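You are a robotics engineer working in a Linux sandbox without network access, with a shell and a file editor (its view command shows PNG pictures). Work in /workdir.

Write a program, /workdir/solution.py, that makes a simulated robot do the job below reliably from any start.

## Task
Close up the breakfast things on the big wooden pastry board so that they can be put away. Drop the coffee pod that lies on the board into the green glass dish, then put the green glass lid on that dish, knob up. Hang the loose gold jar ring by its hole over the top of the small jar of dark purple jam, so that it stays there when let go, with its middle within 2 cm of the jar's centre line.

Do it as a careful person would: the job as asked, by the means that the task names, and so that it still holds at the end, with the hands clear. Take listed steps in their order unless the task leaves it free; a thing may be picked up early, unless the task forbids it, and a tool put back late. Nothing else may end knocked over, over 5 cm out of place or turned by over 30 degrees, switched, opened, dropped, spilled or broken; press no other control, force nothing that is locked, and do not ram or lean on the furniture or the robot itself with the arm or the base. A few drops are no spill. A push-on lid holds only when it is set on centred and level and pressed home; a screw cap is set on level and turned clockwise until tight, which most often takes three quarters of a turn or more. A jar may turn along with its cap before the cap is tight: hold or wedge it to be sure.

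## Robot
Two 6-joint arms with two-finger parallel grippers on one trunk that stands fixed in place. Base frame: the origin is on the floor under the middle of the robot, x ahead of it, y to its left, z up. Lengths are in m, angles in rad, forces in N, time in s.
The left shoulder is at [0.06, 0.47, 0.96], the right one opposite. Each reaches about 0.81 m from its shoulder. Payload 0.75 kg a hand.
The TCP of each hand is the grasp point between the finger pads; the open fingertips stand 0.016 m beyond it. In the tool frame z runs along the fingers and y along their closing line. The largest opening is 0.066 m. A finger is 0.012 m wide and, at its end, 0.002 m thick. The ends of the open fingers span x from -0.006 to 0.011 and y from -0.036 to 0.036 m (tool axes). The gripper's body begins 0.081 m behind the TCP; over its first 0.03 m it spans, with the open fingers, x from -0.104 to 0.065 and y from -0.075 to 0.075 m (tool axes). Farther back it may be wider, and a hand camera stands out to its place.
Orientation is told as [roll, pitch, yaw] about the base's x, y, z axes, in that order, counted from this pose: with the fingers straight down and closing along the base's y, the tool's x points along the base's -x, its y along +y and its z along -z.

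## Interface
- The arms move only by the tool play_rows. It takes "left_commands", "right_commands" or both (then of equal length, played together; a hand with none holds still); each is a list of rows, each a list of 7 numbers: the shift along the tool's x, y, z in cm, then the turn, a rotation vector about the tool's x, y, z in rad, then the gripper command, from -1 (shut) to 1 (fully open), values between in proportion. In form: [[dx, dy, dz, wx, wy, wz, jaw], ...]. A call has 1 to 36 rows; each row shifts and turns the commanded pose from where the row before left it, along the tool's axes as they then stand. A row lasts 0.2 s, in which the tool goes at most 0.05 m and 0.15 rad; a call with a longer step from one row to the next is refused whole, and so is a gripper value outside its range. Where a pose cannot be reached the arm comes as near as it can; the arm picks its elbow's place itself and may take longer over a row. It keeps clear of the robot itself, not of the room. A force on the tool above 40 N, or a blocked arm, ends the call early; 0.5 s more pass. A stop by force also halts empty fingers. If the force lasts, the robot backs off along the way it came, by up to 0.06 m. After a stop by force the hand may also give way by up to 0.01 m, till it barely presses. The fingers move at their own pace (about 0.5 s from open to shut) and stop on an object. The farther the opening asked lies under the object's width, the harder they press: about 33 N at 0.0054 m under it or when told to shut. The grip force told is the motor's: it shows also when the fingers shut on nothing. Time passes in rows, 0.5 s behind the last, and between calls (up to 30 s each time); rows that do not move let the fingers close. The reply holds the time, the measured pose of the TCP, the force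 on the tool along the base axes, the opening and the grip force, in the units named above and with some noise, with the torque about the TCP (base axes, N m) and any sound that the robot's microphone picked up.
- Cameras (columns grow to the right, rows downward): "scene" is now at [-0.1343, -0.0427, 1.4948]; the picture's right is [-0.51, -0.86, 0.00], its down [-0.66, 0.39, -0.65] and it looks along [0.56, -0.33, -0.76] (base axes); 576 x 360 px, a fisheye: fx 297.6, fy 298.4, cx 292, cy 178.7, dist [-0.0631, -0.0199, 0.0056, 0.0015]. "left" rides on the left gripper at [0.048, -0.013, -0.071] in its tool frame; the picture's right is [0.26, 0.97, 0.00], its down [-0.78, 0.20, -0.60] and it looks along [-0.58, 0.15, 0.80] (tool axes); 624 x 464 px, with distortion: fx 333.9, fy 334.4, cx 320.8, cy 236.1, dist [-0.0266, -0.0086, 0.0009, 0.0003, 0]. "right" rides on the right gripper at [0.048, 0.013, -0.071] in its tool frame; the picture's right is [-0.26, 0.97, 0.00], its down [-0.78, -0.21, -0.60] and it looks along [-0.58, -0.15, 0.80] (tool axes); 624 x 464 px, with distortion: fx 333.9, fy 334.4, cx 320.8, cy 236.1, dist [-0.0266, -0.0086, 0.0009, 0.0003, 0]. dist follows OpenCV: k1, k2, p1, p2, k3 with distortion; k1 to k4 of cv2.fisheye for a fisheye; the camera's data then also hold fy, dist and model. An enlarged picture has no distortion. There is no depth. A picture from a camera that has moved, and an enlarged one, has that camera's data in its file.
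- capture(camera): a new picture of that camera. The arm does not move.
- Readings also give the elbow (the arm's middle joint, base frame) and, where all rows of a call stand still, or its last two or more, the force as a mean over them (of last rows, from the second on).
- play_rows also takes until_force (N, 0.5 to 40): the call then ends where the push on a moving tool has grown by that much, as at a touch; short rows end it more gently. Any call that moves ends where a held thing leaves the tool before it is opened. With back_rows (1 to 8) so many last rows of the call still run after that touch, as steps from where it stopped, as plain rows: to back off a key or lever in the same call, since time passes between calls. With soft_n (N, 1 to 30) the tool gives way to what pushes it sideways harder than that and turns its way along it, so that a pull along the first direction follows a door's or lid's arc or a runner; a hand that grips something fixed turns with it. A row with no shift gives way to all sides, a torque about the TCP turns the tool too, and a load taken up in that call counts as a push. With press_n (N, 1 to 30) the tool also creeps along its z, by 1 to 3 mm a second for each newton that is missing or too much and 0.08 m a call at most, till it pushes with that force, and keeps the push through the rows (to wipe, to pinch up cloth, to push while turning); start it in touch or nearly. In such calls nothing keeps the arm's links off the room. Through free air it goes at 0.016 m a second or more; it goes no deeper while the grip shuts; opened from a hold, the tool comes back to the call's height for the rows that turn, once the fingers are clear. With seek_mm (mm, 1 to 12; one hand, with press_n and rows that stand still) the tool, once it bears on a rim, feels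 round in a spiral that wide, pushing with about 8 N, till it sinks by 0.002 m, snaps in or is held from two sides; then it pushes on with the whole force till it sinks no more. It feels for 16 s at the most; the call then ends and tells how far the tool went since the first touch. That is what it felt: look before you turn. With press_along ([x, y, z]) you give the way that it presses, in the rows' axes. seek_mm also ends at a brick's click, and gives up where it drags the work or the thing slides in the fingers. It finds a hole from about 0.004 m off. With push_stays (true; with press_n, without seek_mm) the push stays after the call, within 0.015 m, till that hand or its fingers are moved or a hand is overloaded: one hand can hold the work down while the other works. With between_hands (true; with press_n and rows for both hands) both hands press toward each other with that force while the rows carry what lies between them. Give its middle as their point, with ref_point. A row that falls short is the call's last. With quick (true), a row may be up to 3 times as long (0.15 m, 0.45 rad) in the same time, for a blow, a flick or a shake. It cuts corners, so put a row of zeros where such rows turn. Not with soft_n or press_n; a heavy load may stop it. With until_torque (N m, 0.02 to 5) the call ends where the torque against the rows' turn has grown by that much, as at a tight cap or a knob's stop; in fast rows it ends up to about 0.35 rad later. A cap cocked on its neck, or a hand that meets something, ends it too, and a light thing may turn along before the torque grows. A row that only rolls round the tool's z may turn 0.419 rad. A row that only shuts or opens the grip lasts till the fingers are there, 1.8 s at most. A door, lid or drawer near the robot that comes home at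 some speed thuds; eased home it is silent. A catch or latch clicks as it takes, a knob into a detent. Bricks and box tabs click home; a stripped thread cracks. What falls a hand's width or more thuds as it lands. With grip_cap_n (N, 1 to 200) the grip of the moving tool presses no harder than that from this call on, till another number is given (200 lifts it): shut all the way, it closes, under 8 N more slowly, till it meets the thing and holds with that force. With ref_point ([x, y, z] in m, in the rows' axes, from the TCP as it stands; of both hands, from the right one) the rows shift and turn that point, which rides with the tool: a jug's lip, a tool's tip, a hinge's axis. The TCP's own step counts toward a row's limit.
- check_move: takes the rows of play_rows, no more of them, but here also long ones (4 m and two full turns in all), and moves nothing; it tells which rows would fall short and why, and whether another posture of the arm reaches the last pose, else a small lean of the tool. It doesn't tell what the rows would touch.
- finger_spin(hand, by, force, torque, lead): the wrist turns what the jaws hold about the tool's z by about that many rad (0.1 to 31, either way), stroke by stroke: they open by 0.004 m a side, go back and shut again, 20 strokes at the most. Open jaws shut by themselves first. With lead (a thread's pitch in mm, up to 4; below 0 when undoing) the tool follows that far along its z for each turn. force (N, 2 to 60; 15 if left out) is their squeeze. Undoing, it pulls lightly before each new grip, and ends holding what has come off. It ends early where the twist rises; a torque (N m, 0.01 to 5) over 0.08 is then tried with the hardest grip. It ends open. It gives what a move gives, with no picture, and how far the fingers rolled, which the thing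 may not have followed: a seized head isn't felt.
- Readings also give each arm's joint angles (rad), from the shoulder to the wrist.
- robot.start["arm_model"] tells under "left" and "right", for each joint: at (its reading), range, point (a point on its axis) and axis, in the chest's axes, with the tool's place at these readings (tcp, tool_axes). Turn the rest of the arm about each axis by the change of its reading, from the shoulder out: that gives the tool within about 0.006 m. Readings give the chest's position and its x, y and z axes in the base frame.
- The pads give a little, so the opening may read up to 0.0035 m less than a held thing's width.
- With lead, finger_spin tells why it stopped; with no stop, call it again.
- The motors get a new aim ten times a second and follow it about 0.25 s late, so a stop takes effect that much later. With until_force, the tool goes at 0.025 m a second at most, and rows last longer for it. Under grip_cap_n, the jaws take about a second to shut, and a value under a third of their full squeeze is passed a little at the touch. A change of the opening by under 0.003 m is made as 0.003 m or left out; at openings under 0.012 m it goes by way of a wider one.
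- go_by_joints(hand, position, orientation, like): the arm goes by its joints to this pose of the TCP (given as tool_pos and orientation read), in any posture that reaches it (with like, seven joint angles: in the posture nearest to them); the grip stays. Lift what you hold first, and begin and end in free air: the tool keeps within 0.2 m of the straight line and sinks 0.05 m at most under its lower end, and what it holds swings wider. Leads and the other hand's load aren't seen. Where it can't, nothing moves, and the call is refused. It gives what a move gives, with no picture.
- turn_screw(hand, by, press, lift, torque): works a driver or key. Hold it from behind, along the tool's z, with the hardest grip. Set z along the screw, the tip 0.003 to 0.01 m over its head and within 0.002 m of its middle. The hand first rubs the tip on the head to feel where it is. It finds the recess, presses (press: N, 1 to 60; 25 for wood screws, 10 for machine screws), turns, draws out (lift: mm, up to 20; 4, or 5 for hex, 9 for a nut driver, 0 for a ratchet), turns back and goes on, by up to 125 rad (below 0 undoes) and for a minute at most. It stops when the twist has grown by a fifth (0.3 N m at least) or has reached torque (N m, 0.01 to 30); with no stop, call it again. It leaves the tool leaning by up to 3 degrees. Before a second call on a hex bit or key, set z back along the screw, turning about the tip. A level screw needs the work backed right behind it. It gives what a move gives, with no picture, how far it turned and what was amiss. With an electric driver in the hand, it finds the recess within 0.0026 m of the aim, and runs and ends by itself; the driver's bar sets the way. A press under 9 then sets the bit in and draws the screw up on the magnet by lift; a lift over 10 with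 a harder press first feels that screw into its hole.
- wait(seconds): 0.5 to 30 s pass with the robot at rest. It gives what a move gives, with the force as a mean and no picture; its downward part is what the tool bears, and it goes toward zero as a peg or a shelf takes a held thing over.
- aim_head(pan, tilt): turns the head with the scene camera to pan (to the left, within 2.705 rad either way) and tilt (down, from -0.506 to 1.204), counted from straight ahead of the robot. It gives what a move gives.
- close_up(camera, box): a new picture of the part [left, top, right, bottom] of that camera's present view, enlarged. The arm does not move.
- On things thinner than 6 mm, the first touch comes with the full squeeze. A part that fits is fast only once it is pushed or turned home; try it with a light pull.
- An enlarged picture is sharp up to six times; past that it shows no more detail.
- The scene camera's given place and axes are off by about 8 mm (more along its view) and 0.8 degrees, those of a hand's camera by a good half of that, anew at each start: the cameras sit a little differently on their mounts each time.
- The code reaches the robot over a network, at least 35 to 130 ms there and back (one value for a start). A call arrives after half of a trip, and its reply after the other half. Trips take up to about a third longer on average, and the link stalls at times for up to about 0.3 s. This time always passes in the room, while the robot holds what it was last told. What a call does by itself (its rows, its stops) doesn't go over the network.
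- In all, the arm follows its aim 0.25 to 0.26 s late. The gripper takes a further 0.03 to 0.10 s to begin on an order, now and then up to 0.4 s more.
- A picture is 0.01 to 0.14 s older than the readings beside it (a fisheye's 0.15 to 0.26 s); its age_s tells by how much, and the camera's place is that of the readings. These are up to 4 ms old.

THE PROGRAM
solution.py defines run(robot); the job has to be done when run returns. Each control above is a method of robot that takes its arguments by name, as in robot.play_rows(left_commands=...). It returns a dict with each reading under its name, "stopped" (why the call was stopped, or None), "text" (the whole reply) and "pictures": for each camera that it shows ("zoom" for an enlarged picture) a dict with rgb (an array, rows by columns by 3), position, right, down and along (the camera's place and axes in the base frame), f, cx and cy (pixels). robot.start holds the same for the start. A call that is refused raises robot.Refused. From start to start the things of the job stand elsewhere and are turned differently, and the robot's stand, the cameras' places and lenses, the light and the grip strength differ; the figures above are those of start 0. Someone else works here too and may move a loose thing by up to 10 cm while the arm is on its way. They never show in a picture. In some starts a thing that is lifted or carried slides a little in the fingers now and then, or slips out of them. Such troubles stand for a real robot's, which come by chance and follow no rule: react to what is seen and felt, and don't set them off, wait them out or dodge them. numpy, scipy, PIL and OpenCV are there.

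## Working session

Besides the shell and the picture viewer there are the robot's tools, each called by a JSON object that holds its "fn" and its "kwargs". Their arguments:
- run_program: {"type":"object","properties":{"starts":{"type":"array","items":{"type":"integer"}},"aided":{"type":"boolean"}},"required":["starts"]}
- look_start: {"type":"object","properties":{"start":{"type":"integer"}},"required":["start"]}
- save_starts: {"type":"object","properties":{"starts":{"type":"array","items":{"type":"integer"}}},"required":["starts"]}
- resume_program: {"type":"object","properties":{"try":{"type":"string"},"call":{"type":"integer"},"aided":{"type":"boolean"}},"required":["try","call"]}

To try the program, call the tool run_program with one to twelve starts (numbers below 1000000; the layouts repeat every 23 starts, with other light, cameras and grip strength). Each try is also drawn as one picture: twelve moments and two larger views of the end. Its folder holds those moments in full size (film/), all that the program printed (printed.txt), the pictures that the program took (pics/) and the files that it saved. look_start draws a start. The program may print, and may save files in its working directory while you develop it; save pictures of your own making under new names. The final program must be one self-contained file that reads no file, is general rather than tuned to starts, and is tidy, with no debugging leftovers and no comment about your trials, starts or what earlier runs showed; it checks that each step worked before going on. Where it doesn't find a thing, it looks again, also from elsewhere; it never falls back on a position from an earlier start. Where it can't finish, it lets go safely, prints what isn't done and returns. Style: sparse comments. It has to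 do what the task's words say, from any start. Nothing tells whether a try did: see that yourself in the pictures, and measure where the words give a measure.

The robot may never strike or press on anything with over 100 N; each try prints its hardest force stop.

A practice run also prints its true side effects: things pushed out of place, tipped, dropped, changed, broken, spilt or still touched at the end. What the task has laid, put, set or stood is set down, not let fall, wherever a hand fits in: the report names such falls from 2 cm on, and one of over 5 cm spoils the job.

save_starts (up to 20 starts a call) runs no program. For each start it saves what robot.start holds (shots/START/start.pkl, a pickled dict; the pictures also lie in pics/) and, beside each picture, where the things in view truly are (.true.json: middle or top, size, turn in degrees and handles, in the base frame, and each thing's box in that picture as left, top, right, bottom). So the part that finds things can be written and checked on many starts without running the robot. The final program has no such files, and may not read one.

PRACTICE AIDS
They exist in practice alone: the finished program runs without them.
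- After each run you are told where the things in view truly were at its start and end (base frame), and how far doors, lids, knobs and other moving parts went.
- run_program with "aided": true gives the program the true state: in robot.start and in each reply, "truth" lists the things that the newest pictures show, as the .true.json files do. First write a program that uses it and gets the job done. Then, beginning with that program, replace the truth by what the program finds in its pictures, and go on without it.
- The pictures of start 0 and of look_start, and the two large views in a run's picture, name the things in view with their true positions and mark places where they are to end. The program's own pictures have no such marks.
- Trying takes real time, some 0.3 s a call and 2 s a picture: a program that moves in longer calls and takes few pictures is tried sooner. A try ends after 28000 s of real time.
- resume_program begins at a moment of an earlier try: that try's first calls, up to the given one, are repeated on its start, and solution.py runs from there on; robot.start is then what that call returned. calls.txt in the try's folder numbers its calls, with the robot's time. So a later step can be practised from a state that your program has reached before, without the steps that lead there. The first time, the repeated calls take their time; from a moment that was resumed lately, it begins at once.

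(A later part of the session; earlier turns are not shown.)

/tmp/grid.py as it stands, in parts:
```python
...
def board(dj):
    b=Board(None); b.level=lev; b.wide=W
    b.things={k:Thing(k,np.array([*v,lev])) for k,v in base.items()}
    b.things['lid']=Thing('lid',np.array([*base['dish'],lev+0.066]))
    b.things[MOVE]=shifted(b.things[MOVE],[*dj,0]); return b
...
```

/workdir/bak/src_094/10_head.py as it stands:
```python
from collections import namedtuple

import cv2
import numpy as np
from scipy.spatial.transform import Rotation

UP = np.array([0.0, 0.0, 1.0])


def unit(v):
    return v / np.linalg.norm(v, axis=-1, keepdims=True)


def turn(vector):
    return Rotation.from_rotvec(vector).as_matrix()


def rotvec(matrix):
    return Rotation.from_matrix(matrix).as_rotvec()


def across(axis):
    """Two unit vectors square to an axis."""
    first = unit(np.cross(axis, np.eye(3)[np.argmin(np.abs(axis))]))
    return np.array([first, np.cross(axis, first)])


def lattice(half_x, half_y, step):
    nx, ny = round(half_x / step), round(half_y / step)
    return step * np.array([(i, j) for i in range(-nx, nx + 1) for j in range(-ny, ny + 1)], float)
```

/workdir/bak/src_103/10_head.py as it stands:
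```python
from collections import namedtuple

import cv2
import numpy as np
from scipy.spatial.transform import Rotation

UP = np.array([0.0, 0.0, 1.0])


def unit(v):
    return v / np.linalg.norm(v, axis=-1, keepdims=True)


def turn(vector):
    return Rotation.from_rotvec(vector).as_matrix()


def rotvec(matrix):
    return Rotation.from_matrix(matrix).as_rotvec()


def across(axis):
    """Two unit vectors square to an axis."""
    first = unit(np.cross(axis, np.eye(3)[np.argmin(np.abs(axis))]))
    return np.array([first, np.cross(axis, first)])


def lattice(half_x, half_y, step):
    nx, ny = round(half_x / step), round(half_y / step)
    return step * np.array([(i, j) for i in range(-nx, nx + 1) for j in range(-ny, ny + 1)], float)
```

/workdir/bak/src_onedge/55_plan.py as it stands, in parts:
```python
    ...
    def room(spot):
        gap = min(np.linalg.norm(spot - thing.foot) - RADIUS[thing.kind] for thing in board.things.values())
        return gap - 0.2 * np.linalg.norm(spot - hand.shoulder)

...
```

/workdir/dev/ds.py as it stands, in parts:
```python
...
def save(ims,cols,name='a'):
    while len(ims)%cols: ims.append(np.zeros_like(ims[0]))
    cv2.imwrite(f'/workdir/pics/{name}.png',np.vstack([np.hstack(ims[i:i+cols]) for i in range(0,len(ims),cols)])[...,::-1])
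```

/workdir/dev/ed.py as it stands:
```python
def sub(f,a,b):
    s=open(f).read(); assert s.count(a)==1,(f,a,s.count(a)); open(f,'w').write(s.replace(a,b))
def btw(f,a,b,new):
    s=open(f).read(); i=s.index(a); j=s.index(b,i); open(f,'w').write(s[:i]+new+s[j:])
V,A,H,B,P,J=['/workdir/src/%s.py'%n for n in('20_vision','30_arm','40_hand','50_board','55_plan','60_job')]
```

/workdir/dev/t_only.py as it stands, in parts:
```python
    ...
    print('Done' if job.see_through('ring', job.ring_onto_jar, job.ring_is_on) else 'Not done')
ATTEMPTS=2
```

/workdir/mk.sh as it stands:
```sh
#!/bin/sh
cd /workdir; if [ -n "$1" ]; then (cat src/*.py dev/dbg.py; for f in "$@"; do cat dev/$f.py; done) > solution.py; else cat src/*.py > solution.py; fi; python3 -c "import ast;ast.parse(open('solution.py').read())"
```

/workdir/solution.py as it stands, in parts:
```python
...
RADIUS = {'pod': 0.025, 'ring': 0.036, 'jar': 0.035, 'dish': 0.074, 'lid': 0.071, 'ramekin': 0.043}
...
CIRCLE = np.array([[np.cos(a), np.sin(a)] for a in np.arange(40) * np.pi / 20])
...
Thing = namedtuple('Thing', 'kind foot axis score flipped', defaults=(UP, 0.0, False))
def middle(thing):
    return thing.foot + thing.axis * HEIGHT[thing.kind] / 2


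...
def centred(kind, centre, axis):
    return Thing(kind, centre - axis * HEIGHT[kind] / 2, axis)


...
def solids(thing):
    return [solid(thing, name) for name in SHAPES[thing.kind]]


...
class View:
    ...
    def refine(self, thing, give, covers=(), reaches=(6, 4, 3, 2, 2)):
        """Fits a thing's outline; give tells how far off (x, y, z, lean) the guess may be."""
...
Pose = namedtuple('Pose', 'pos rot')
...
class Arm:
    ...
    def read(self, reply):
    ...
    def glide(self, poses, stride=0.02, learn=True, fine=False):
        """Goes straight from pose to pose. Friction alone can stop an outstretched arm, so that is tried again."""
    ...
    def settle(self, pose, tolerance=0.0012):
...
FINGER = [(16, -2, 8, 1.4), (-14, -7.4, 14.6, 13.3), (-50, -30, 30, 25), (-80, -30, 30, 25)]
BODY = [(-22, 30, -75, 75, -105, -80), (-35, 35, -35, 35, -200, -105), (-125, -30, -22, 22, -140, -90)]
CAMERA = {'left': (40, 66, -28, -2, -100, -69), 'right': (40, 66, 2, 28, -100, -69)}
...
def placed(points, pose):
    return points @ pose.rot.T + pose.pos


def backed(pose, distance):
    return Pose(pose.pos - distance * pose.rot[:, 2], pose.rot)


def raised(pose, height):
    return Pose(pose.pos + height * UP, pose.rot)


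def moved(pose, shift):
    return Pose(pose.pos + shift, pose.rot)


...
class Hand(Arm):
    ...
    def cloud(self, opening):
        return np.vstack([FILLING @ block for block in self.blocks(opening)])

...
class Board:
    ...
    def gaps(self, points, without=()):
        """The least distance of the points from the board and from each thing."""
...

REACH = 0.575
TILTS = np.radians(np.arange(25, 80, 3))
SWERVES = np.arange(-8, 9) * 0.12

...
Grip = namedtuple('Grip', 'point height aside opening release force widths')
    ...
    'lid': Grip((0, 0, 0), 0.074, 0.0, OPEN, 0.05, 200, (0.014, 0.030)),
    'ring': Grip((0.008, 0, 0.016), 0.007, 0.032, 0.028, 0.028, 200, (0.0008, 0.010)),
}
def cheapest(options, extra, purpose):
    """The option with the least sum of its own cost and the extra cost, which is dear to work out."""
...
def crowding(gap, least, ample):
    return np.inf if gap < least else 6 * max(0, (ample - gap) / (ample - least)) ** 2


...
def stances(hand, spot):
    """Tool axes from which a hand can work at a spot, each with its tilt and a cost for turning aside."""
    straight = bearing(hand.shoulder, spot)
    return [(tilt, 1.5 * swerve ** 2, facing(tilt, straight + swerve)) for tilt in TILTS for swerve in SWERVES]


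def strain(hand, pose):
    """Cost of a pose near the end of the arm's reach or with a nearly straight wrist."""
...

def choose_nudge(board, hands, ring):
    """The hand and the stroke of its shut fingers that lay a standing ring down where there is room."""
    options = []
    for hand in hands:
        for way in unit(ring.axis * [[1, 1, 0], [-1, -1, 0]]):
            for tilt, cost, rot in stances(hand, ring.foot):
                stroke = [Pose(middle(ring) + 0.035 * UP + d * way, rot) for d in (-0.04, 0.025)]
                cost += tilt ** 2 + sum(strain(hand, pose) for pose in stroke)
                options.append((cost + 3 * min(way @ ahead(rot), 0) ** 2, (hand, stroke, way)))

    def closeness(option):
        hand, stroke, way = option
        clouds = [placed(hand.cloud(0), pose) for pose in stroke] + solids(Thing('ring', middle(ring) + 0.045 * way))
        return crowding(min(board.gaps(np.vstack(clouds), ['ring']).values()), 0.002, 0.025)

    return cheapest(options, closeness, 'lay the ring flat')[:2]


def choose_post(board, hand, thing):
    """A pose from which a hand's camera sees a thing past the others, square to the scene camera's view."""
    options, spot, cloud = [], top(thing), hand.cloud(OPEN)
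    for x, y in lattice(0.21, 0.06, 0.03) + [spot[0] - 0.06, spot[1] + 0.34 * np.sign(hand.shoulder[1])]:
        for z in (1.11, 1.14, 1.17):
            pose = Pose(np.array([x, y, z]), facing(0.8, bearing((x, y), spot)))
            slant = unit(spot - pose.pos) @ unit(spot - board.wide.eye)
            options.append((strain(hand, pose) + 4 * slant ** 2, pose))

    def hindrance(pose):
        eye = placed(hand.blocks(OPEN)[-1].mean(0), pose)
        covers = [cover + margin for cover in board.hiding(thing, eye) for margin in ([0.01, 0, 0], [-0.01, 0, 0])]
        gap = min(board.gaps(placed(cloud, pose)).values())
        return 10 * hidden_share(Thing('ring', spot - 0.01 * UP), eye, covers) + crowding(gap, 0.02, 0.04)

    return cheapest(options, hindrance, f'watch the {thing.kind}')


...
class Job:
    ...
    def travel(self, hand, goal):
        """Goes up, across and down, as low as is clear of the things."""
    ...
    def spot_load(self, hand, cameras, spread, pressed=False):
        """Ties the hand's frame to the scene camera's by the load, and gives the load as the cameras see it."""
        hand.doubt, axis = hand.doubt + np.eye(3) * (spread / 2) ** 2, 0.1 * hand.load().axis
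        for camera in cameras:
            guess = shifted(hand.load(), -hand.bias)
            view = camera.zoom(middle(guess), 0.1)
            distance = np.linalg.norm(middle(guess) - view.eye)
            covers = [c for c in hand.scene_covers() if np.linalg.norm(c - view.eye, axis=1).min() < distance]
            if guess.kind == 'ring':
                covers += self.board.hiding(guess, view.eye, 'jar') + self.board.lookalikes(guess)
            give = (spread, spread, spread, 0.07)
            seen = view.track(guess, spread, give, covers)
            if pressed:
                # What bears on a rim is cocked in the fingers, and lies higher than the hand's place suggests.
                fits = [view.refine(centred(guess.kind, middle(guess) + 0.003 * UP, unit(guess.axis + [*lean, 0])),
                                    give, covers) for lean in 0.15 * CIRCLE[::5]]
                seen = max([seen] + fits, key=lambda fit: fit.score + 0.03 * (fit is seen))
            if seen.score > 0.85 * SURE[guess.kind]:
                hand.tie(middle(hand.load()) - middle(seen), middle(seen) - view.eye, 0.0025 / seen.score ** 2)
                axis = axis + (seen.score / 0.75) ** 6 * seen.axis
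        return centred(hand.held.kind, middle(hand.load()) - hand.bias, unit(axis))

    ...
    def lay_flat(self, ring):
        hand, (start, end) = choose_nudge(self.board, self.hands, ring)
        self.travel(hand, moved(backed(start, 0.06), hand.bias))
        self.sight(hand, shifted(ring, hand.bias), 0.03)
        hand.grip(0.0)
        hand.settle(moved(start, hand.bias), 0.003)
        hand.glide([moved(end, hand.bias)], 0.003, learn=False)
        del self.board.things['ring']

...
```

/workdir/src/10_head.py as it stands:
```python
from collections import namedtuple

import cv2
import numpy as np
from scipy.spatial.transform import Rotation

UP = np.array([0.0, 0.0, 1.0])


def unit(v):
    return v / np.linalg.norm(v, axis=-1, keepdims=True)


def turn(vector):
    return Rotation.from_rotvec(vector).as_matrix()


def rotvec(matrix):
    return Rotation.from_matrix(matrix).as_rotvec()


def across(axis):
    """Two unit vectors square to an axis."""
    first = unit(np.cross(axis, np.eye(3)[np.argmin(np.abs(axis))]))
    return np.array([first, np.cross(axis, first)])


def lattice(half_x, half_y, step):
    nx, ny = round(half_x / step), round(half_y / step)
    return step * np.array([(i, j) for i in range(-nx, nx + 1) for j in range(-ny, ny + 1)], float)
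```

View /workdir/pics/a.png

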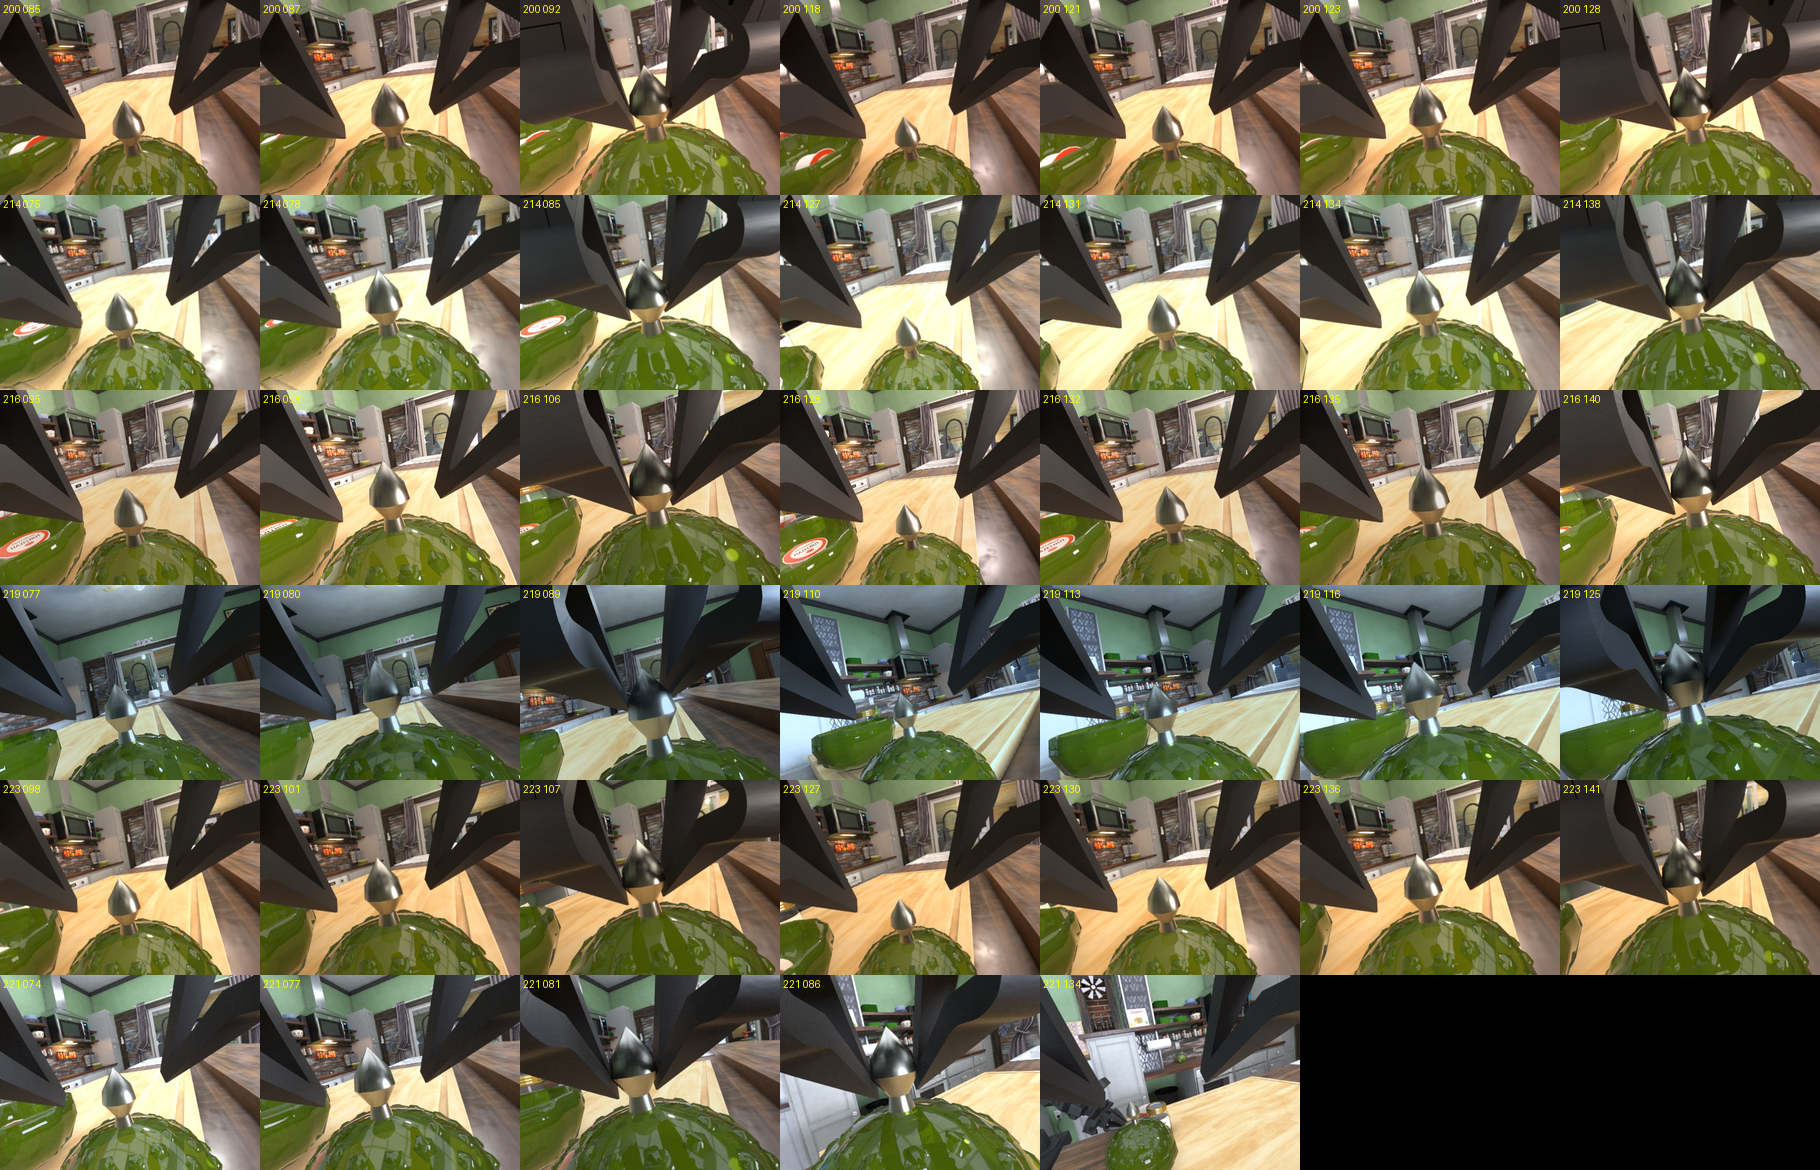

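```bash
cd /workdir && tail -62 runs/103_start219/calls.txt | head -42 | awk '{printf "%s:%s ",$1,$4}'; python3 - <<'E'
from PIL import Image, ImageDraw
import glob
r='runs/103_start219/'
fs=[sorted(glob.glob(r+'pics/*.png'))[-3],sorted(glob.glob(r+'pics/*left.png'))[-1],sorted(glob.glob('runs/102_start5/pics/*.png'))[-1]]
im=Image.new('RGB',(1350,400))
for i,f in enumerate(fs):
    a=Image.open(f).convert('RGB'); a.thumbnail((450,400),Image.LANCZOS)
    if i==1: a=a.rotate(180)
    im.paste(a,(450*i,0))
im.save('pics/a.png')
E
```

```text
199:play_rows 200:go_by_joints 201:play_rows 202:play_rows 203:play_rows 204:go_by_joints 205:play_rows 206:close_up 207:close_up 208:close_up 209:close_up 210:close_up 211:close_up 212:close_up 213:play_rows 214:capture 215:close_up 216:close_up 217:close_up 218:close_up 219:close_up 220:close_up 221:close_up 222:close_up 223:play_rows 224:play_rows 225:capture 226:close_up 227:close_up 228:close_up 229:close_up 230:close_up 231:close_up 232:close_up 233:play_rows 234:close_up 235:close_up 236:close_up 237:close_up 238:close_up 239:close_up 240:close_up 
```

View /workdir/pics/a.png

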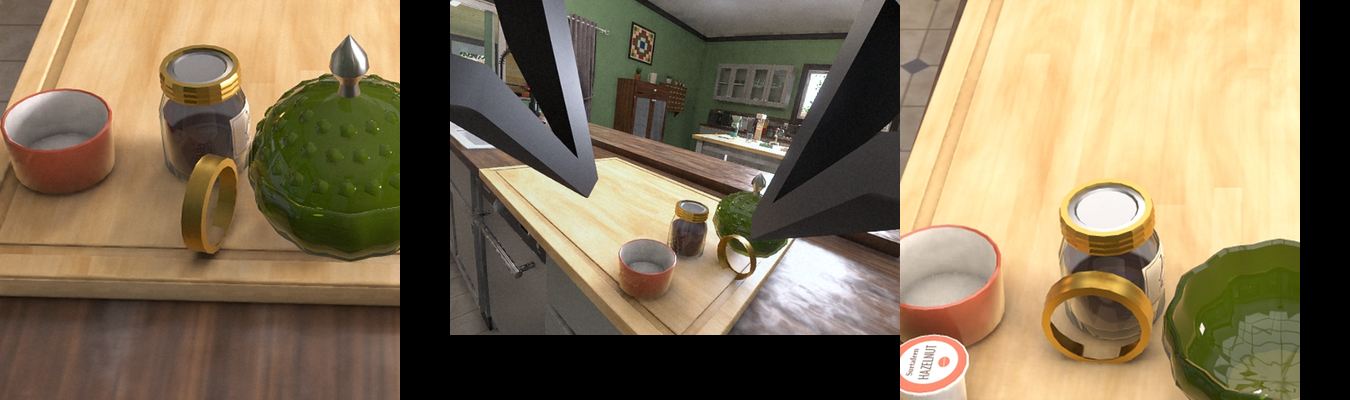

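```bash
cd /workdir && python3 - <<'E'
exec(open('/workdir/dev/ed.py').read())
s=open(P).read(); a=s.index('def choose_nudge'); b=s.index('def choose_post')
open(P,'w').write(s[:a]+'''def choose_nudge(board, hands, ring):
    """The hand and the stroke of its shut fingertips that lay a standing ring down where there is room."""
    options, crest = [], middle(ring) + (RADIUS['ring'] - 0.009) * UP
    for hand, way in product(hands, unit(ring.axis * [[1, 1, 0], [-1, -1, 0]])):
        for (tilt, cost, rot), run_up in product(stances(hand, ring.foot), (0.03, 0.018, 0.004)):
            stroke = [Pose(crest + step - rot @ FINGERTIP, rot) for step in (-run_up * way, 0.03 * way - 0.008 * UP)]
            cost += tilt ** 2 + sum(strain(hand, pose) for pose in stroke) - 100 * run_up
            options.append((cost, (hand, stroke, way)))

    def closeness(option):
        hand, stroke, way = option
        fallen = solids(Thing('ring', middle(ring) + 0.045 * way))
        points = np.vstack([placed(hand.cloud(0), pose) for pose in stroke] + fallen)
        return crowding(min(board.gaps(points, ['ring']).values()), 0.0, 0.018)

    return cheapest(options, closeness, 'lay the ring flat')[:2]


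'''+s[b:])
sub(P,"'ring': Grip((0.008, 0, 0.016),","'ring': Grip(FINGERTIP,")
sub(H,"BODY = [","FINGERTIP = (0.008, 0, 0.016)\nBODY = [") if False else None
sub(P,"REACH = 0.575\n","REACH = 0.575\nFINGERTIP = (0.008, 0, 0.016)\n")
sub('/workdir/src/10_head.py','from collections import namedtuple\n','from collections import namedtuple\nfrom itertools import product\n')
sub(J,'''        self.travel(hand, moved(backed(start, 0.06), hand.bias))
''','''        self.travel(hand, moved(backed(raised(start, 0.015), 0.06), hand.bias))
''')
sub(J,'''        hand.settle(moved(start, hand.bias), 0.003)
        hand.glide([moved(end, hand.bias)], 0.003, learn=False)
''','''        hand.settle(moved(raised(start, 0.02), hand.bias), 0.002)
        hand.glide([moved(pose, hand.bias) for pose in (start, end)], 0.003, learn=False)
''')
E
./mk.sh t_full t_only; sed -i 's/^ATTEMPTS=2/ATTEMPTS=4/' solution.py
```

```text
(no output)
```

{"fn": "resume_program", "kwargs": {"try": "103_start219", "call": 205, "aided": true}}

```text
start 219: the program ran to its end; ended at 380 s after 173 calls; force stops 0; side effects: jar band was dropped, not set down; picture: runs/104_start219/film.png
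truly, at the start (base frame, m): coffee pod middle [0.555, 0.226, 0.956], turned 0.0 degrees; candy dish middle [0.575, 0.006, 0.967], turned 0.0 degrees; candy dish lid middle [0.575, -0.144, 0.983], turned 0.0 degrees; jar ring middle [0.557, 0.131, 0.942], turned 0.0 degrees; preserve jar middle [0.65, 0.121, 0.98], turned 0.0 degrees
truly, at the end (base frame, m): candy dish middle [0.575, 0.006, 0.967], turned 0.0 degrees; candy dish lid middle [0.578, 0.008, 1.049], turned -1.0 degrees; jar ring middle [0.556, 0.098, 0.968], turned -11.0 degrees; preserve jar middle [0.65, 0.121, 0.98], turned 0.0 degrees
truly, parts that move: island top drawer slides from 0 (shut) to 410 (open) mm: 0 at the start, 0 to 0 on the way, 0 at the end
FIND scene False [-92. -13. -12.] 90
FIND left False [-92. -13. -12.] 90
FIND right False [-92. -13. -12.] 90
FIND scene [-91. -11. -13.] 91 True 0.73 [-92. -13. -12.] 90
END [-94. -23. -12.] 115 | None
FIND scene False [-94. -23. -12.] 115
FIND left False [-94. -23. -12.] 115
SB 86 the jar cannot be seen from the side
SB 88 the lid cannot be seen from the side
FIND right False [-94. -23. -12.] 115
FIND scene [-91. -21. -13.] 84 False 0.71 [-94. -23. -12.] 115
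END [-94. -23. -12.] 115 | None
FIND scene False [-94. -23. -12.] 115
FIND left False [-94. -23. -12.] 115
SB 132 the jar cannot be seen from the side
SB 134 the lid cannot be seen from the side
FIND right False [-94. -23. -12.] 115
FIND scene [-91. -21. -13.] 84 False 0.67 [-94. -23. -12.] 115
SB 150 the ring is not where it was
END [-94. -23. -12.] 115 | None
FIND scene [-91. -21. -13.] 84 False 0.70 [-94. -23. -12.] 115
END [-94. -23. -12.] 115 | None
Not done
```

{"fn": "resume_program", "kwargs": {"try": "102_start5", "call": 76, "aided": true}}

```text
start 5: the program ran to its end; ended at 275 s after 202 calls; force stops 0; side effects: none; picture: runs/105_start5/film.png
truly, at the start (base frame, m): coffee pod middle [0.38, 0.185, 0.956], turned 0.0 degrees; candy dish middle [0.4, -0.035, 0.967], turned 0.0 degrees; candy dish lid middle [0.4, -0.185, 0.983], turned 0.0 degrees; jar ring middle [0.382, 0.09, 0.942], turned 0.0 degrees; preserve jar middle [0.475, 0.08, 0.98], turned 0.0 degrees; ramekin middle [0.47, 0.195, 0.957], turned 0.0 degrees
truly, at the end (base frame, m): coffee pod middle [0.38, 0.185, 0.956], turned 0.0 degrees; candy dish middle [0.4, -0.035, 0.967], turned 0.0 degrees; candy dish lid middle [0.4, -0.185, 0.983], turned 0.0 degrees; jar ring middle [0.474, 0.063, 1.004], turned 161.0 degrees; preserve jar middle [0.476, 0.063, 0.98], turned 16.0 degrees; ramekin middle [0.47, 0.195, 0.957], turned 0.0 degrees
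truly, parts that move: island top drawer slides from 0 (shut) to 410 (open) mm: 0 at the start, 0 to 0 on the way, 0 at the end
FIND scene False [-44.   7. -12.] 90
FIND left False [-44.   7. -12.] 90
FIND right False [-44.   7. -12.] 90
FIND scene [-45.   6. -13.] 89 False 0.82 [-44.   7. -12.] 90
END [-88.  14. -38.] 180 | None
FIND scene [-87.  14. -38.] 0 True 0.77 [-88.  14. -38.] 180
o5.6 o5.7 0,-4,-4|170 h -8,1 t39 b1.07; o5.7 -2,-2,0|180 h -1,-0 t48 b0.96; o5.8 -3,-4,-4|169 h -10,-1 t49 b0.95; o5.2 1,-3,-5|180 h -5,-4 t36 b1.13; END [-2.  0. 24.] 180 | [ 1. -0. 24.] 1 0.86
Done
```

```bash
cd /workdir && grep -n "hand  ring\| F " runs/104_start219/log.txt | cut -c1-200; python3 - <<'E'
from PIL import Image, ImageDraw
import glob
r='/workdir/runs/104_start219/'
L=sorted(glob.glob(r+'pics/*left.png')); print([f[-12:-9] for f in L])
fs=[L[-6],L[-4],L[-1],sorted(glob.glob(r+'pics/*.png'))[-1]]
im=Image.new('RGB',(1600,330))
for i,f in enumerate(fs):
    a=Image.open(f).convert('RGB'); a.thumbnail((400,330),Image.LANCZOS)
    if i<3: a=a.rotate(180)
    im.paste(a,(400*i,0))
im.save('/workdir/pics/a.png')
E
```

```text
9:    9 hand  ring mid=[561.3 101.5 963.7] ax=[18.3 54.3] sc=0.80 err=[ 3.3 -6.5 -4.3] ttilt=90 d [25.4 -0.5  1.9]
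10:      F 59 left [23.1, -16.7, 5.8] [0.5582, 0.099, 1.0283] [0.063, -0.511, -0.705] [0.651, 0.632, 0.0, 0.822, -0.038, 1.176, -0.033]
20:    16 hand  ring mid=[551.4  98.3 971.2] ax=[15.8 54.5] sc=0.55 err=[-4.6  0.3  3.2] ttilt=115 d [-9.1  6.   7.4]
30:    23 hand  ring mid=[545.8 102.9 977.1] ax=[17.  54.3] sc=0.36 err=[-10.2   4.9   9.1] ttilt=115 d [-6.3  5.3  6.4]
33:    24 hand  ring mid=[547.9  99.5 975. ] ax=[16.2 54.6] sc=0.48 err=[-8.1  1.5  7. ] ttilt=115 d [-4.1  1.5  4.4]
['240', '263', '292', '311', '342', '360', '392', '405']
```

View /workdir/pics/a.png

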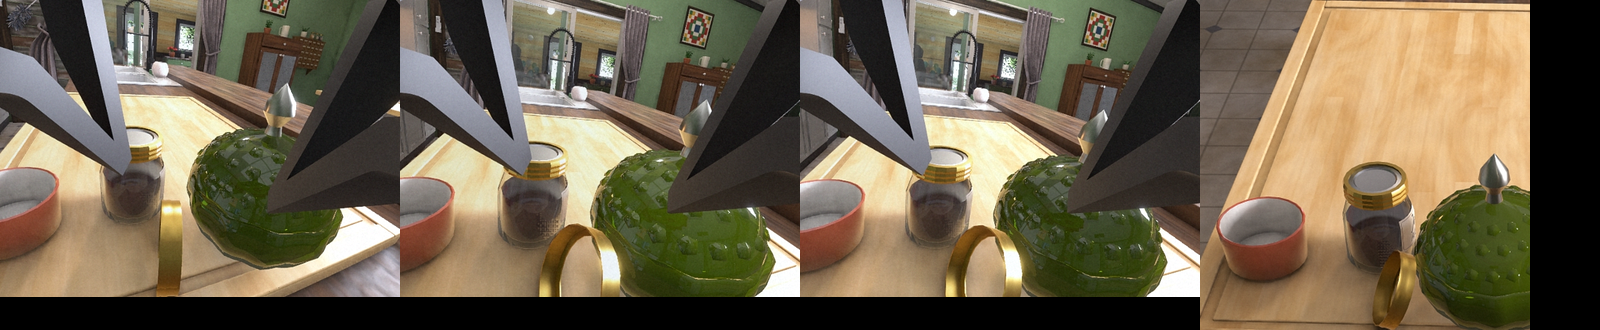

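```bash
cd /workdir && python3 - <<'E'
exec(open('/workdir/dev/ed.py').read())
sub(P,'''        for (tilt, cost, rot), run_up in product(stances(hand, ring.foot), (0.03, 0.018, 0.004)):''','''        for (tilt, cost, rot), run_up in product(stances(hand, ring.foot), (0.03, 0.022, 0.017, 0.004)):''')
sub(P,"- 100 * run_up","+ 0.08 / run_up")
E
./mk.sh t_full t_only; sed -i 's/^ATTEMPTS=2/ATTEMPTS=4/' solution.py
```

```text
(no output)
```

{"fn": "resume_program", "kwargs": {"try": "103_start219", "call": 205, "aided": true}}

```text
start 219: the program ran to its end; ended at 350 s after 141 calls; force stops 0; side effects: none; picture: runs/106_start219/film.png
truly, at the start (base frame, m): coffee pod middle [0.555, 0.226, 0.956], turned 0.0 degrees; candy dish middle [0.575, 0.006, 0.967], turned 0.0 degrees; candy dish lid middle [0.575, -0.144, 0.983], turned 0.0 degrees; jar ring middle [0.557, 0.131, 0.942], turned 0.0 degrees; preserve jar middle [0.65, 0.121, 0.98], turned 0.0 degrees
truly, at the end (base frame, m): candy dish middle [0.575, 0.006, 0.967], turned 0.0 degrees; candy dish lid middle [0.578, 0.008, 1.049], turned -1.0 degrees; jar ring middle [0.654, 0.119, 1.004], turned -24.0 degrees; preserve jar middle [0.651, 0.12, 0.98], turned -2.0 degrees
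truly, parts that move: island top drawer slides from 0 (shut) to 410 (open) mm: 0 at the start, 0 to 0 on the way, 0 at the end
FIND scene False [-92. -13. -12.] 90
FIND left False [-92. -13. -12.] 90
SB 42 the jar cannot be seen from the side
SB 44 the lid cannot be seen from the side
FIND right False [-92. -13. -12.] 90
FIND scene [-90. -11. -13.] 91 True 0.73 [-92. -13. -12.] 90
END [-83.  19. -38.] 0 | None
o6.0 o6.1 2,0,-4|0 h -13,-9 t56 b0.62; END [ 3. -1. 24.] 0 | [ 1.  1. 26.] 1 0.74
Done
```

```bash
cd /workdir && grep -v "glide\| F " runs/106_start219/log.txt | tail -22 | cut -c1-150; grep -h "h -" runs/08[4-9]*/printed.txt runs/07[56]*/printed.txt | grep -o "[-0-9]*|[0-9]* h [-0-9]*,[-0-9]*" | tr '\n' ';'
```

```text
    13 hand  ring mid=[563.5 131.  943.3] ax=[0.5 0.6] sc=0.73 err=[-3.5 -9.   1.3] ttilt=0 d [-12.6   9.2   5.2]
    14 hand  ring mid=[562.8 132.8 943.5] ax=[-0.2  0. ] sc=0.80 err=[-4.2 -7.2  1.5] ttilt=0 d [-1.1  1.3  0. ]
    15 hand  ring mid=[562.7 133.1 942.8] ax=[-0.1  0.1] sc=0.87 err=[-4.3 -6.9  0.8] ttilt=0 d [ 0.   0.3 -0.5]
    16 hand  ring mid=[549.9 136.7 963. ] ax=[-1.4 -0. ] sc=0.87 err=[-5.1 -5.3  1. ] ttilt=1 d [2.2 1.  1.5]
  w left [57.6 -7.2] 0.0018 held [ 11.3 -30.2   7.3] bias [19.8 -0.1  4.8] lean [-2.4  0.7 -0. ]
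   expect 111 jar mid=[624.9 113.1 976. ] ax=[0.2 0.1] sc=0.60 err=[-25.1  -7.9  -4. ] ttilt=0 [-0.1 -0.1 -0. ]
    17 scene jar mid=[633.5 122.  972.4] ax=[ 0.5 -0.2] sc=0.81 err=[-16.5   1.   -7.6] ttilt=0 d [ 8.5  8.7 -3.7]
    18 scene jar mid=[626.2 114.3 975.6] ax=[-0.1 -0.1] sc=0.82 err=[-23.8  -6.7  -4.4] ttilt=0 d [ 1.2  1.  -0.4]
    19 hand  ring mid=[ 643.9  113.2 1069.1] ax=[-0.5 -0.2] sc=0.92 err=[-3.1 -1.8 -1.9] ttilt=1 d [ 0.4 -0.3 -0.3]
    20 scene ring mid=[ 634.9  110.1 1056.1] ax=[0.7 0.7] sc=0.76 err=[-12.1  -4.9 -14.9] ttilt=1 d [10.8 -3.2 -8.1]
   expect 93 jar mid=[625.1 113.1 976. ] ax=[0.1 0.1] sc=0.63 err=[-24.9  -7.9  -4. ] ttilt=0 [ 0.1 -0.1 -0. ]
    21 scene ring mid=[ 636.6  110.2 1055. ] ax=[0.5 0.8] sc=0.79 err=[-10.4  -4.8 -16. ] ttilt=1 d [ 3.9  0.3 -2.4]
    22 scene ring mid=[ 627.4  113.6 1064.4] ax=[-0.1 -0.1] sc=0.78 err=[-19.6  -1.4  -6.6] ttilt=1 d [-8.3  3.6  8.9]
    23 scene ring mid=[ 619.9  118.7 1041.9] ax=[-4.8  4.1] sc=0.72 err=[-22.1  -6.3  -8.1] ttilt=7 d [-0.2 -1.  -0.2]
    24 scene ring mid=[ 619.5  120.6 1043.7] ax=[-6.2  3.8] sc=0.76 err=[-22.5  -4.4  -6.3] ttilt=7 d [-0.5  1.8  1.8]
    25 scene ring mid=[ 630.3  113.2 1021.9] ax=[ 0.4 -0. ] sc=0.70 err=[-23.7  -5.8  -7.1] ttilt=0 d [-0.4 -1.6 -1.2]
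    26 scene ring mid=[ 630.5  113.7 1024.1] ax=[ 1.  -0.4] sc=0.41 err=[-23.5  -5.3  -4.9] ttilt=0 d [0.4 0.3 1.9]
    27 scene ring mid=[ 630.3  112.9 1020.7] ax=[2.4 3.2] sc=0.61 err=[-23.7  -6.1  -9.3] ttilt=0 d [-0.  -0.4 -0.6]
    28 scene ring mid=[ 628.7  112.6 1016.4] ax=[ 3.1 -2.2] sc=0.37 err=[-25.3  -6.4 -13.6] ttilt=0 d [ 0.4 -0.6 -2.4]
LETGO 129 ring ring [ 56. -39.] [ 3. -1. 50.] 0 0.0015
END [ 3. -1. 24.] 0 | [ 1.  1. 26.] 1 0.74
Done
-3|5 h -6,-1;-4|7 h -7,-1;-6|1 h -6,-5;-6|1 h -7,-6;-5|0 h -6,-5;-5|0 h -8,-5;-4|7 h -6,-1;-7|1 h -8,-7;-3|2 h -4,-2;-7|1 h -8,-6;-6|1 h -8,-7;
```

```bash
cd /workdir && python3 - <<'E'
exec(open('/workdir/dev/ed.py').read())
sub(J,'''                # What bears on a rim is cocked in the fingers, and lies higher than the hand's place suggests.
                fits = [view.refine(centred(guess.kind, middle(guess) + 0.003 * UP, unit(guess.axis + [*lean, 0])),
                                    give, covers) for lean in 0.15 * CIRCLE[::5]]
                seen = max([seen] + fits, key=lambda fit: fit.score + 0.03 * (fit is seen))
''','''                # What bears on a rim may be cocked in the fingers, and lie higher than the hand's place suggests.
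                leaning = [centred(guess.kind, middle(guess) + 0.003 * UP, unit(guess.axis + [*lean, 0]))
                           for lean in 0.15 * CIRCLE[::5]]
                cocked = max((view.refine(g, give, covers) for g in leaning), key=lambda fit: fit.score)
                if cocked.score > max(seen.score, 0.6) + 0.03:
                    seen = cocked
''')
E
./mk.sh; awk 'length>120' solution.py; cp solution.py bak/solution_107.py; cp -r src bak/src_107; sed -n '/def ring_onto_jar/,/def seat/p' solution.py
```

```text
    def ring_onto_jar(self):
        """The ring's hole barely takes the jar's top, so the free hand watches from the side as well."""
        jar, ring = self.need('jar', 'ring')
        if abs(ring.axis[2]) < 0.5:
            return self.lay_flat(ring)
        spot = top(jar) + HEIGHT['ring'] / 2 * UP
        hand = self.pick(ring, spot, 0.04, 150)
        free = next(other for other in self.hands if other is not hand)
        posted = self.tried(self.take_post, free, jar)
        self.board.expect('jar', hand.laden_covers())
        cameras = [self.board, free] if posted and self.tried(self.align, free, jar) else [self.board]
        slant = dip(self.bring(hand, 'jar', [(0, spot)], 300, 0.035, ['jar']).rot @ hand.held.axis)
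        if slant > MOST_DIP:
            raise Setback('the ring cannot be held level over the jar')
        for tries_left in reversed(range(SEATINGS)):
            lowest, highest = self.seat(hand, top(jar), cameras)
            if highest < SEATED:
                return self.leave_ring(hand, aslant=False)
            if lowest < HOOKED and (slant > MOST_DIP / 2 or not tries_left):
                return self.leave_ring(hand, aslant=True)
            if self.jar_follows(hand, 0.012 - lowest):
                return self.leave_ring(hand, aslant=False)
            self.check_hold(hand)
            jar = self.board.follow('jar', hand.laden_covers())
        raise Setback('the ring does not go over the jar')

    def lay_flat(self, ring):
        hand, (start, end) = choose_nudge(self.board, self.hands, ring)
        self.travel(hand, moved(backed(raised(start, 0.015), 0.06), hand.bias))
        self.sight(hand, shifted(ring, hand.bias), 0.03)
        hand.grip(0.0)
        hand.settle(moved(raised(start, 0.02), hand.bias), 0.002)
        hand.glide([moved(pose, hand.bias) for pose in (start, end)], 0.003, learn=False)
        del self.board.things['ring']

    def seat(self, hand, spot, cameras):
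```

{"fn": "run_program", "kwargs": {"starts": [224,225,226,227,228,229,230,231,232,233,234,235]}}

```text
start 224: the program ran to its end; ended at 198 s after 190 calls; force stops 0; side effects: none; picture: runs/107_start224/film.png
truly, at the start (base frame, m): coffee pod middle [0.464, 0.135, 0.956], turned 0.0 degrees; candy dish middle [0.484, -0.085, 0.967], turned 0.0 degrees; candy dish lid middle [0.484, -0.235, 0.983], turned 0.0 degrees; jar ring middle [0.466, 0.04, 0.942], turned 0.0 degrees; preserve jar middle [0.559, 0.03, 0.98], turned 0.0 degrees; ramekin middle [0.554, 0.145, 0.957], turned 0.0 degrees
truly, at the end (base frame, m): candy dish middle [0.484, -0.085, 0.967], turned 0.0 degrees; candy dish lid middle [0.483, -0.085, 1.049], turned 41.0 degrees; jar ring middle [0.563, 0.028, 1.004], turned -34.0 degrees; preserve jar middle [0.561, 0.028, 0.98], turned -3.0 degrees
truly, parts that move: island top drawer slides from 0 (shut) to 410 (open) mm: 0 at the start, 0 to 0 on the way, 0 at the end
Done.

start 225: the program ran to its end; ended at 156 s after 154 calls; force stops 0; side effects: none; picture: runs/107_start225/film.png
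truly, at the start (base frame, m): coffee pod middle [0.494, 0.185, 0.956], turned 0.0 degrees; candy dish middle [0.514, -0.035, 0.967], turned 0.0 degrees; candy dish lid middle [0.514, -0.185, 0.983], turned 0.0 degrees; jar ring middle [0.496, 0.09, 0.942], turned 0.0 degrees; preserve jar middle [0.589, 0.08, 0.98], turned 0.0 degrees; ramekin middle [0.584, 0.195, 0.957], turned 0.0 degrees
truly, at the end (base frame, m): candy dish middle [0.514, -0.035, 0.967], turned 0.0 degrees; candy dish lid middle [0.515, -0.036, 1.049], turned 29.0 degrees; jar ring middle [0.594, 0.078, 1.004], turned -30.0 degrees; preserve jar middle [0.592, 0.078, 0.98], turned -1.0 degrees; ramekin middle [0.584, 0.195, 0.957], turned 0.0 degrees
truly, parts that move: island top drawer slides from 0 (shut) to 410 (open) mm: 0 at the start, 0 to 0 on the way, 0 at the end
Done.

start 226: the program ran to its end; ended at 185 s after 186 calls; force stops 0; side effects: none; picture: runs/107_start226/film.png
truly, at the start (base frame, m): coffee pod middle [0.555, 0.159, 0.956], turned 0.0 degrees; candy dish middle [0.575, -0.061, 0.967], turned 0.0 degrees; candy dish lid middle [0.575, -0.211, 0.983], turned 0.0 degrees; jar ring middle [0.557, 0.064, 0.942], turned 0.0 degrees; preserve jar middle [0.65, 0.054, 0.98], turned 0.0 degrees
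truly, at the end (base frame, m): candy dish middle [0.575, -0.061, 0.967], turned 0.0 degrees; candy dish lid middle [0.575, -0.06, 1.049], turned 21.0 degrees; jar ring middle [0.653, 0.051, 1.004], turned -15.0 degrees; preserve jar middle [0.651, 0.052, 0.98], turned 3.0 degrees
truly, parts that move: island top drawer slides from 0 (shut) to 410 (open) mm: 0 at the start, 0 to 0 on the way, 0 at the end
Setback: the right arm was stopped: stopped in row 4 (right hand): the held thing left the tool; the commanded pose is now the measured one
Done.

start 227: the program ran to its end; ended at 195 s after 192 calls; force stops 0; side effects: none; picture: runs/107_start227/film.png
truly, at the start (base frame, m): coffee pod middle [0.481, 0.135, 0.956], turned 0.0 degrees; candy dish middle [0.501, -0.085, 0.967], turned 0.0 degrees; candy dish lid middle [0.501, -0.235, 0.983], turned 0.0 degrees; jar ring middle [0.483, 0.04, 0.942], turned 0.0 degrees; preserve jar middle [0.576, 0.03, 0.98], turned 0.0 degrees; ramekin middle [0.571, 0.145, 0.957], turned 0.0 degrees
truly, at the end (base frame, m): coffee pod middle [0.512, -0.088, 0.963], turned -99.0 degrees; candy dish middle [0.501, -0.085, 0.967], turned 0.0 degrees; candy dish lid middle [0.505, -0.087, 1.049], turned 15.0 degrees; jar ring middle [0.587, 0.023, 1.004], turned -36.0 degrees; preserve jar middle [0.585, 0.024, 0.98], turned -6.0 degrees
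truly, parts that move: island top drawer slides from 0 (shut) to 410 (open) mm: 0 at the start, 0 to 0 on the way, 0 at the end
Done.

start 228: the program ran to its end; ended at 169 s after 163 calls; force stops 0; side effects: none; picture: runs/107_start228/film.png
truly, at the start (base frame, m): coffee pod middle [0.505, 0.185, 0.956], turned 0.0 degrees; candy dish middle [0.525, -0.035, 0.967], turned 0.0 degrees; candy dish lid middle [0.525, -0.185, 0.983], turned 0.0 degrees; jar ring middle [0.507, 0.09, 0.942], turned 0.0 degrees; preserve jar middle [0.6, 0.08, 0.98], turned 0.0 degrees
truly, at the end (base frame, m): coffee pod middle [0.52, -0.018, 0.963], turned -21.0 degrees; candy dish middle [0.525, -0.035, 0.967], turned 0.0 degrees; candy dish lid middle [0.528, -0.037, 1.049], turned 25.0 degrees; jar ring middle [0.599, 0.074, 1.004], turned -29.0 degrees; preserve jar middle [0.596, 0.075, 0.98], turned -4.0 degrees
truly, parts that move: island top drawer slides from 0 (shut) to 410 (open) mm: 0 at the start, 0 to 0 on the way, 0 at the end
Setback: the lid has been moved
Done.

start 229: the program ran to its end; ended at 160 s after 165 calls; force stops 0; side effects: none; picture: runs/107_start229/film.png
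truly, at the start (base frame, m): coffee pod middle [0.451, 0.235, 0.956], turned 0.0 degrees; candy dish middle [0.471, 0.015, 0.967], turned 0.0 degrees; candy dish lid middle [0.471, -0.135, 0.983], turned 0.0 degrees; jar ring middle [0.453, 0.14, 0.942], turned 0.0 degrees; preserve jar middle [0.546, 0.13, 0.98], turned 0.0 degrees; ramekin middle [0.541, 0.245, 0.957], turned 0.0 degrees
truly, at the end (base frame, m): coffee pod middle [0.472, 0.022, 0.963], turned -58.0 degrees; candy dish middle [0.471, 0.015, 0.967], turned 0.0 degrees; candy dish lid middle [0.474, 0.013, 1.049], turned 19.0 degrees; jar ring middle [0.55, 0.127, 1.004], turned -23.0 degrees; preserve jar middle [0.548, 0.128, 0.98], turned 0.0 degrees; ramekin middle [0.541, 0.245, 0.957], turned 0.0 degrees
truly, parts that move: island top drawer slides from 0 (shut) to 410 (open) mm: 0 at the start, 0 to 0 on the way, 0 at the end
Done.

start 230: the program ran to its end; ended at 165 s after 164 calls; force stops 0; side effects: none; picture: runs/107_start230/film.png
truly, at the start (base frame, m): coffee pod middle [0.485, 0.135, 0.956], turned 0.0 degrees; candy dish middle [0.505, -0.085, 0.967], turned 0.0 degrees; candy dish lid middle [0.505, -0.235, 0.983], turned 0.0 degrees; jar ring middle [0.487, 0.04, 0.942], turned 0.0 degrees; preserve jar middle [0.58, 0.03, 0.98], turned 0.0 degrees
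truly, at the end (base frame, m): candy dish middle [0.505, -0.085, 0.967], turned 0.0 degrees; candy dish lid middle [0.5, -0.085, 1.05], turned 29.0 degrees; jar ring middle [0.586, 0.028, 1.004], turned -33.0 degrees; preserve jar middle [0.584, 0.029, 0.98], turned -4.0 degrees
truly, parts that move: island top drawer slides from 0 (shut) to 410 (open) mm: 0 at the start, 0 to 0 on the way, 0 at the end
Done.

start 231: the program ran to its end; ended at 162 s after 167 calls; force stops 0; side effects: none; picture: runs/107_start231/film.png
truly, at the start (base frame, m): coffee pod middle [0.421, 0.135, 0.956], turned 0.0 degrees; candy dish middle [0.441, -0.085, 0.967], turned 0.0 degrees; candy dish lid middle [0.441, -0.235, 0.983], turned 0.0 degrees; jar ring middle [0.423, 0.04, 0.942], turned 0.0 degrees; preserve jar middle [0.516, 0.03, 0.98], turned 0.0 degrees; ramekin middle [0.511, 0.145, 0.957], turned 0.0 degrees
truly, at the end (base frame, m): candy dish middle [0.441, -0.085, 0.967], turned 0.0 degrees; candy dish lid middle [0.442, -0.081, 1.049], turned 40.0 degrees; jar ring middle [0.519, 0.028, 1.004], turned -38.0 degrees; preserve jar middle [0.518, 0.029, 0.98], turned -2.0 degrees; ramekin middle [0.511, 0.145, 0.957], turned 0.0 degrees
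truly, parts that move: island top drawer slides from 0 (shut) to 410 (open) mm: 0 at the start, 0 to 0 on the way, 0 at the end
Setback: the lid has been moved
Done.

start 232: the program ran to its end; ended at 152 s after 146 calls; force stops 0; side effects: none; picture: runs/107_start232/film.png
truly, at the start (base frame, m): coffee pod middle [0.38, 0.135, 0.956], turned 0.0 degrees; candy dish middle [0.4, -0.085, 0.967], turned 0.0 degrees; candy dish lid middle [0.4, -0.235, 0.983], turned 0.0 degrees; jar ring middle [0.382, 0.04, 0.942], turned 0.0 degrees; preserve jar middle [0.475, 0.03, 0.98], turned 0.0 degrees; ramekin middle [0.47, 0.145, 0.957], turned 0.0 degrees
truly, at the end (base frame, m): candy dish middle [0.4, -0.085, 0.967], turned 0.0 degrees; candy dish lid middle [0.399, -0.085, 1.049], turned 35.0 degrees; jar ring middle [0.477, 0.027, 1.004], turned 14.0 degrees; preserve jar middle [0.475, 0.026, 0.98], turned -2.0 degrees; ramekin middle [0.47, 0.145, 0.957], turned 0.0 degrees
truly, parts that move: island top drawer slides from 0 (shut) to 410 (open) mm: 0 at the start, 0 to 0 on the way, 0 at the end
Done.

start 233: the program ran to its end; ended at 162 s after 158 calls; force stops 0; side effects: none; picture: runs/107_start233/film.png
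truly, at the start (base frame, m): coffee pod middle [0.441, 0.235, 0.956], turned 0.0 degrees; candy dish middle [0.461, 0.015, 0.967], turned 0.0 degrees; candy dish lid middle [0.461, -0.135, 0.983], turned 0.0 degrees; jar ring middle [0.443, 0.14, 0.942], turned 0.0 degrees; preserve jar middle [0.536, 0.13, 0.98], turned 0.0 degrees; ramekin middle [0.531, 0.245, 0.957], turned 0.0 degrees
truly, at the end (base frame, m): candy dish middle [0.461, 0.015, 0.967], turned 0.0 degrees; candy dish lid middle [0.462, 0.013, 1.049], turned 23.0 degrees; jar ring middle [0.54, 0.133, 1.004], turned 23.0 degrees; preserve jar middle [0.538, 0.132, 0.98], turned -7.0 degrees; ramekin middle [0.531, 0.245, 0.957], turned 0.0 degrees
truly, parts that move: island top drawer slides from 0 (shut) to 410 (open) mm: 0 at the start, 0 to 0 on the way, 0 at the end
Done.

start 234: the program ran to its end; ended at 166 s after 167 calls; force stops 0; side effects: none; picture: runs/107_start234/film.png
truly, at the start (base frame, m): coffee pod middle [0.459, 0.135, 0.956], turned 0.0 degrees; candy dish middle [0.479, -0.085, 0.967], turned 0.0 degrees; candy dish lid middle [0.479, -0.235, 0.983], turned 0.0 degrees; jar ring middle [0.461, 0.04, 0.942], turned 0.0 degrees; preserve jar middle [0.554, 0.03, 0.98], turned 0.0 degrees
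truly, at the end (base frame, m): candy dish middle [0.479, -0.085, 0.967], turned 0.0 degrees; candy dish lid middle [0.48, -0.081, 1.049], turned 38.0 degrees; jar ring middle [0.559, 0.03, 1.004], turned -34.0 degrees; preserve jar middle [0.557, 0.03, 0.98], turned -4.0 degrees
truly, parts that move: island top drawer slides from 0 (shut) to 410 (open) mm: 0 at the start, 0 to 0 on the way, 0 at the end
Setback: the lid has been moved
Done.

start 235: the program ran to its end; ended at 157 s after 153 calls; force stops 0; side effects: none; picture: runs/107_start235/film.png
truly, at the start (base frame, m): coffee pod middle [0.38, 0.185, 0.956], turned 0.0 degrees; candy dish middle [0.4, -0.035, 0.967], turned 0.0 degrees; candy dish lid middle [0.4, -0.185, 0.983], turned 0.0 degrees; jar ring middle [0.382, 0.09, 0.942], turned 0.0 degrees; preserve jar middle [0.475, 0.08, 0.98], turned 0.0 degrees; ramekin middle [0.47, 0.195, 0.957], turned 0.0 degrees
truly, at the end (base frame, m): candy dish middle [0.4, -0.035, 0.967], turned 0.0 degrees; candy dish lid middle [0.4, -0.033, 1.049], turned 37.0 degrees; jar ring middle [0.477, 0.075, 1.026], turned 16.0 degrees; preserve jar middle [0.474, 0.071, 0.98], turned -6.0 degrees; ramekin middle [0.47, 0.195, 0.957], turned 0.0 degrees
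truly, parts that move: island top drawer slides from 0 (shut) to 410 (open) mm: 0 at the start, 0 to 0 on the way, 0 at the end
Done.
```

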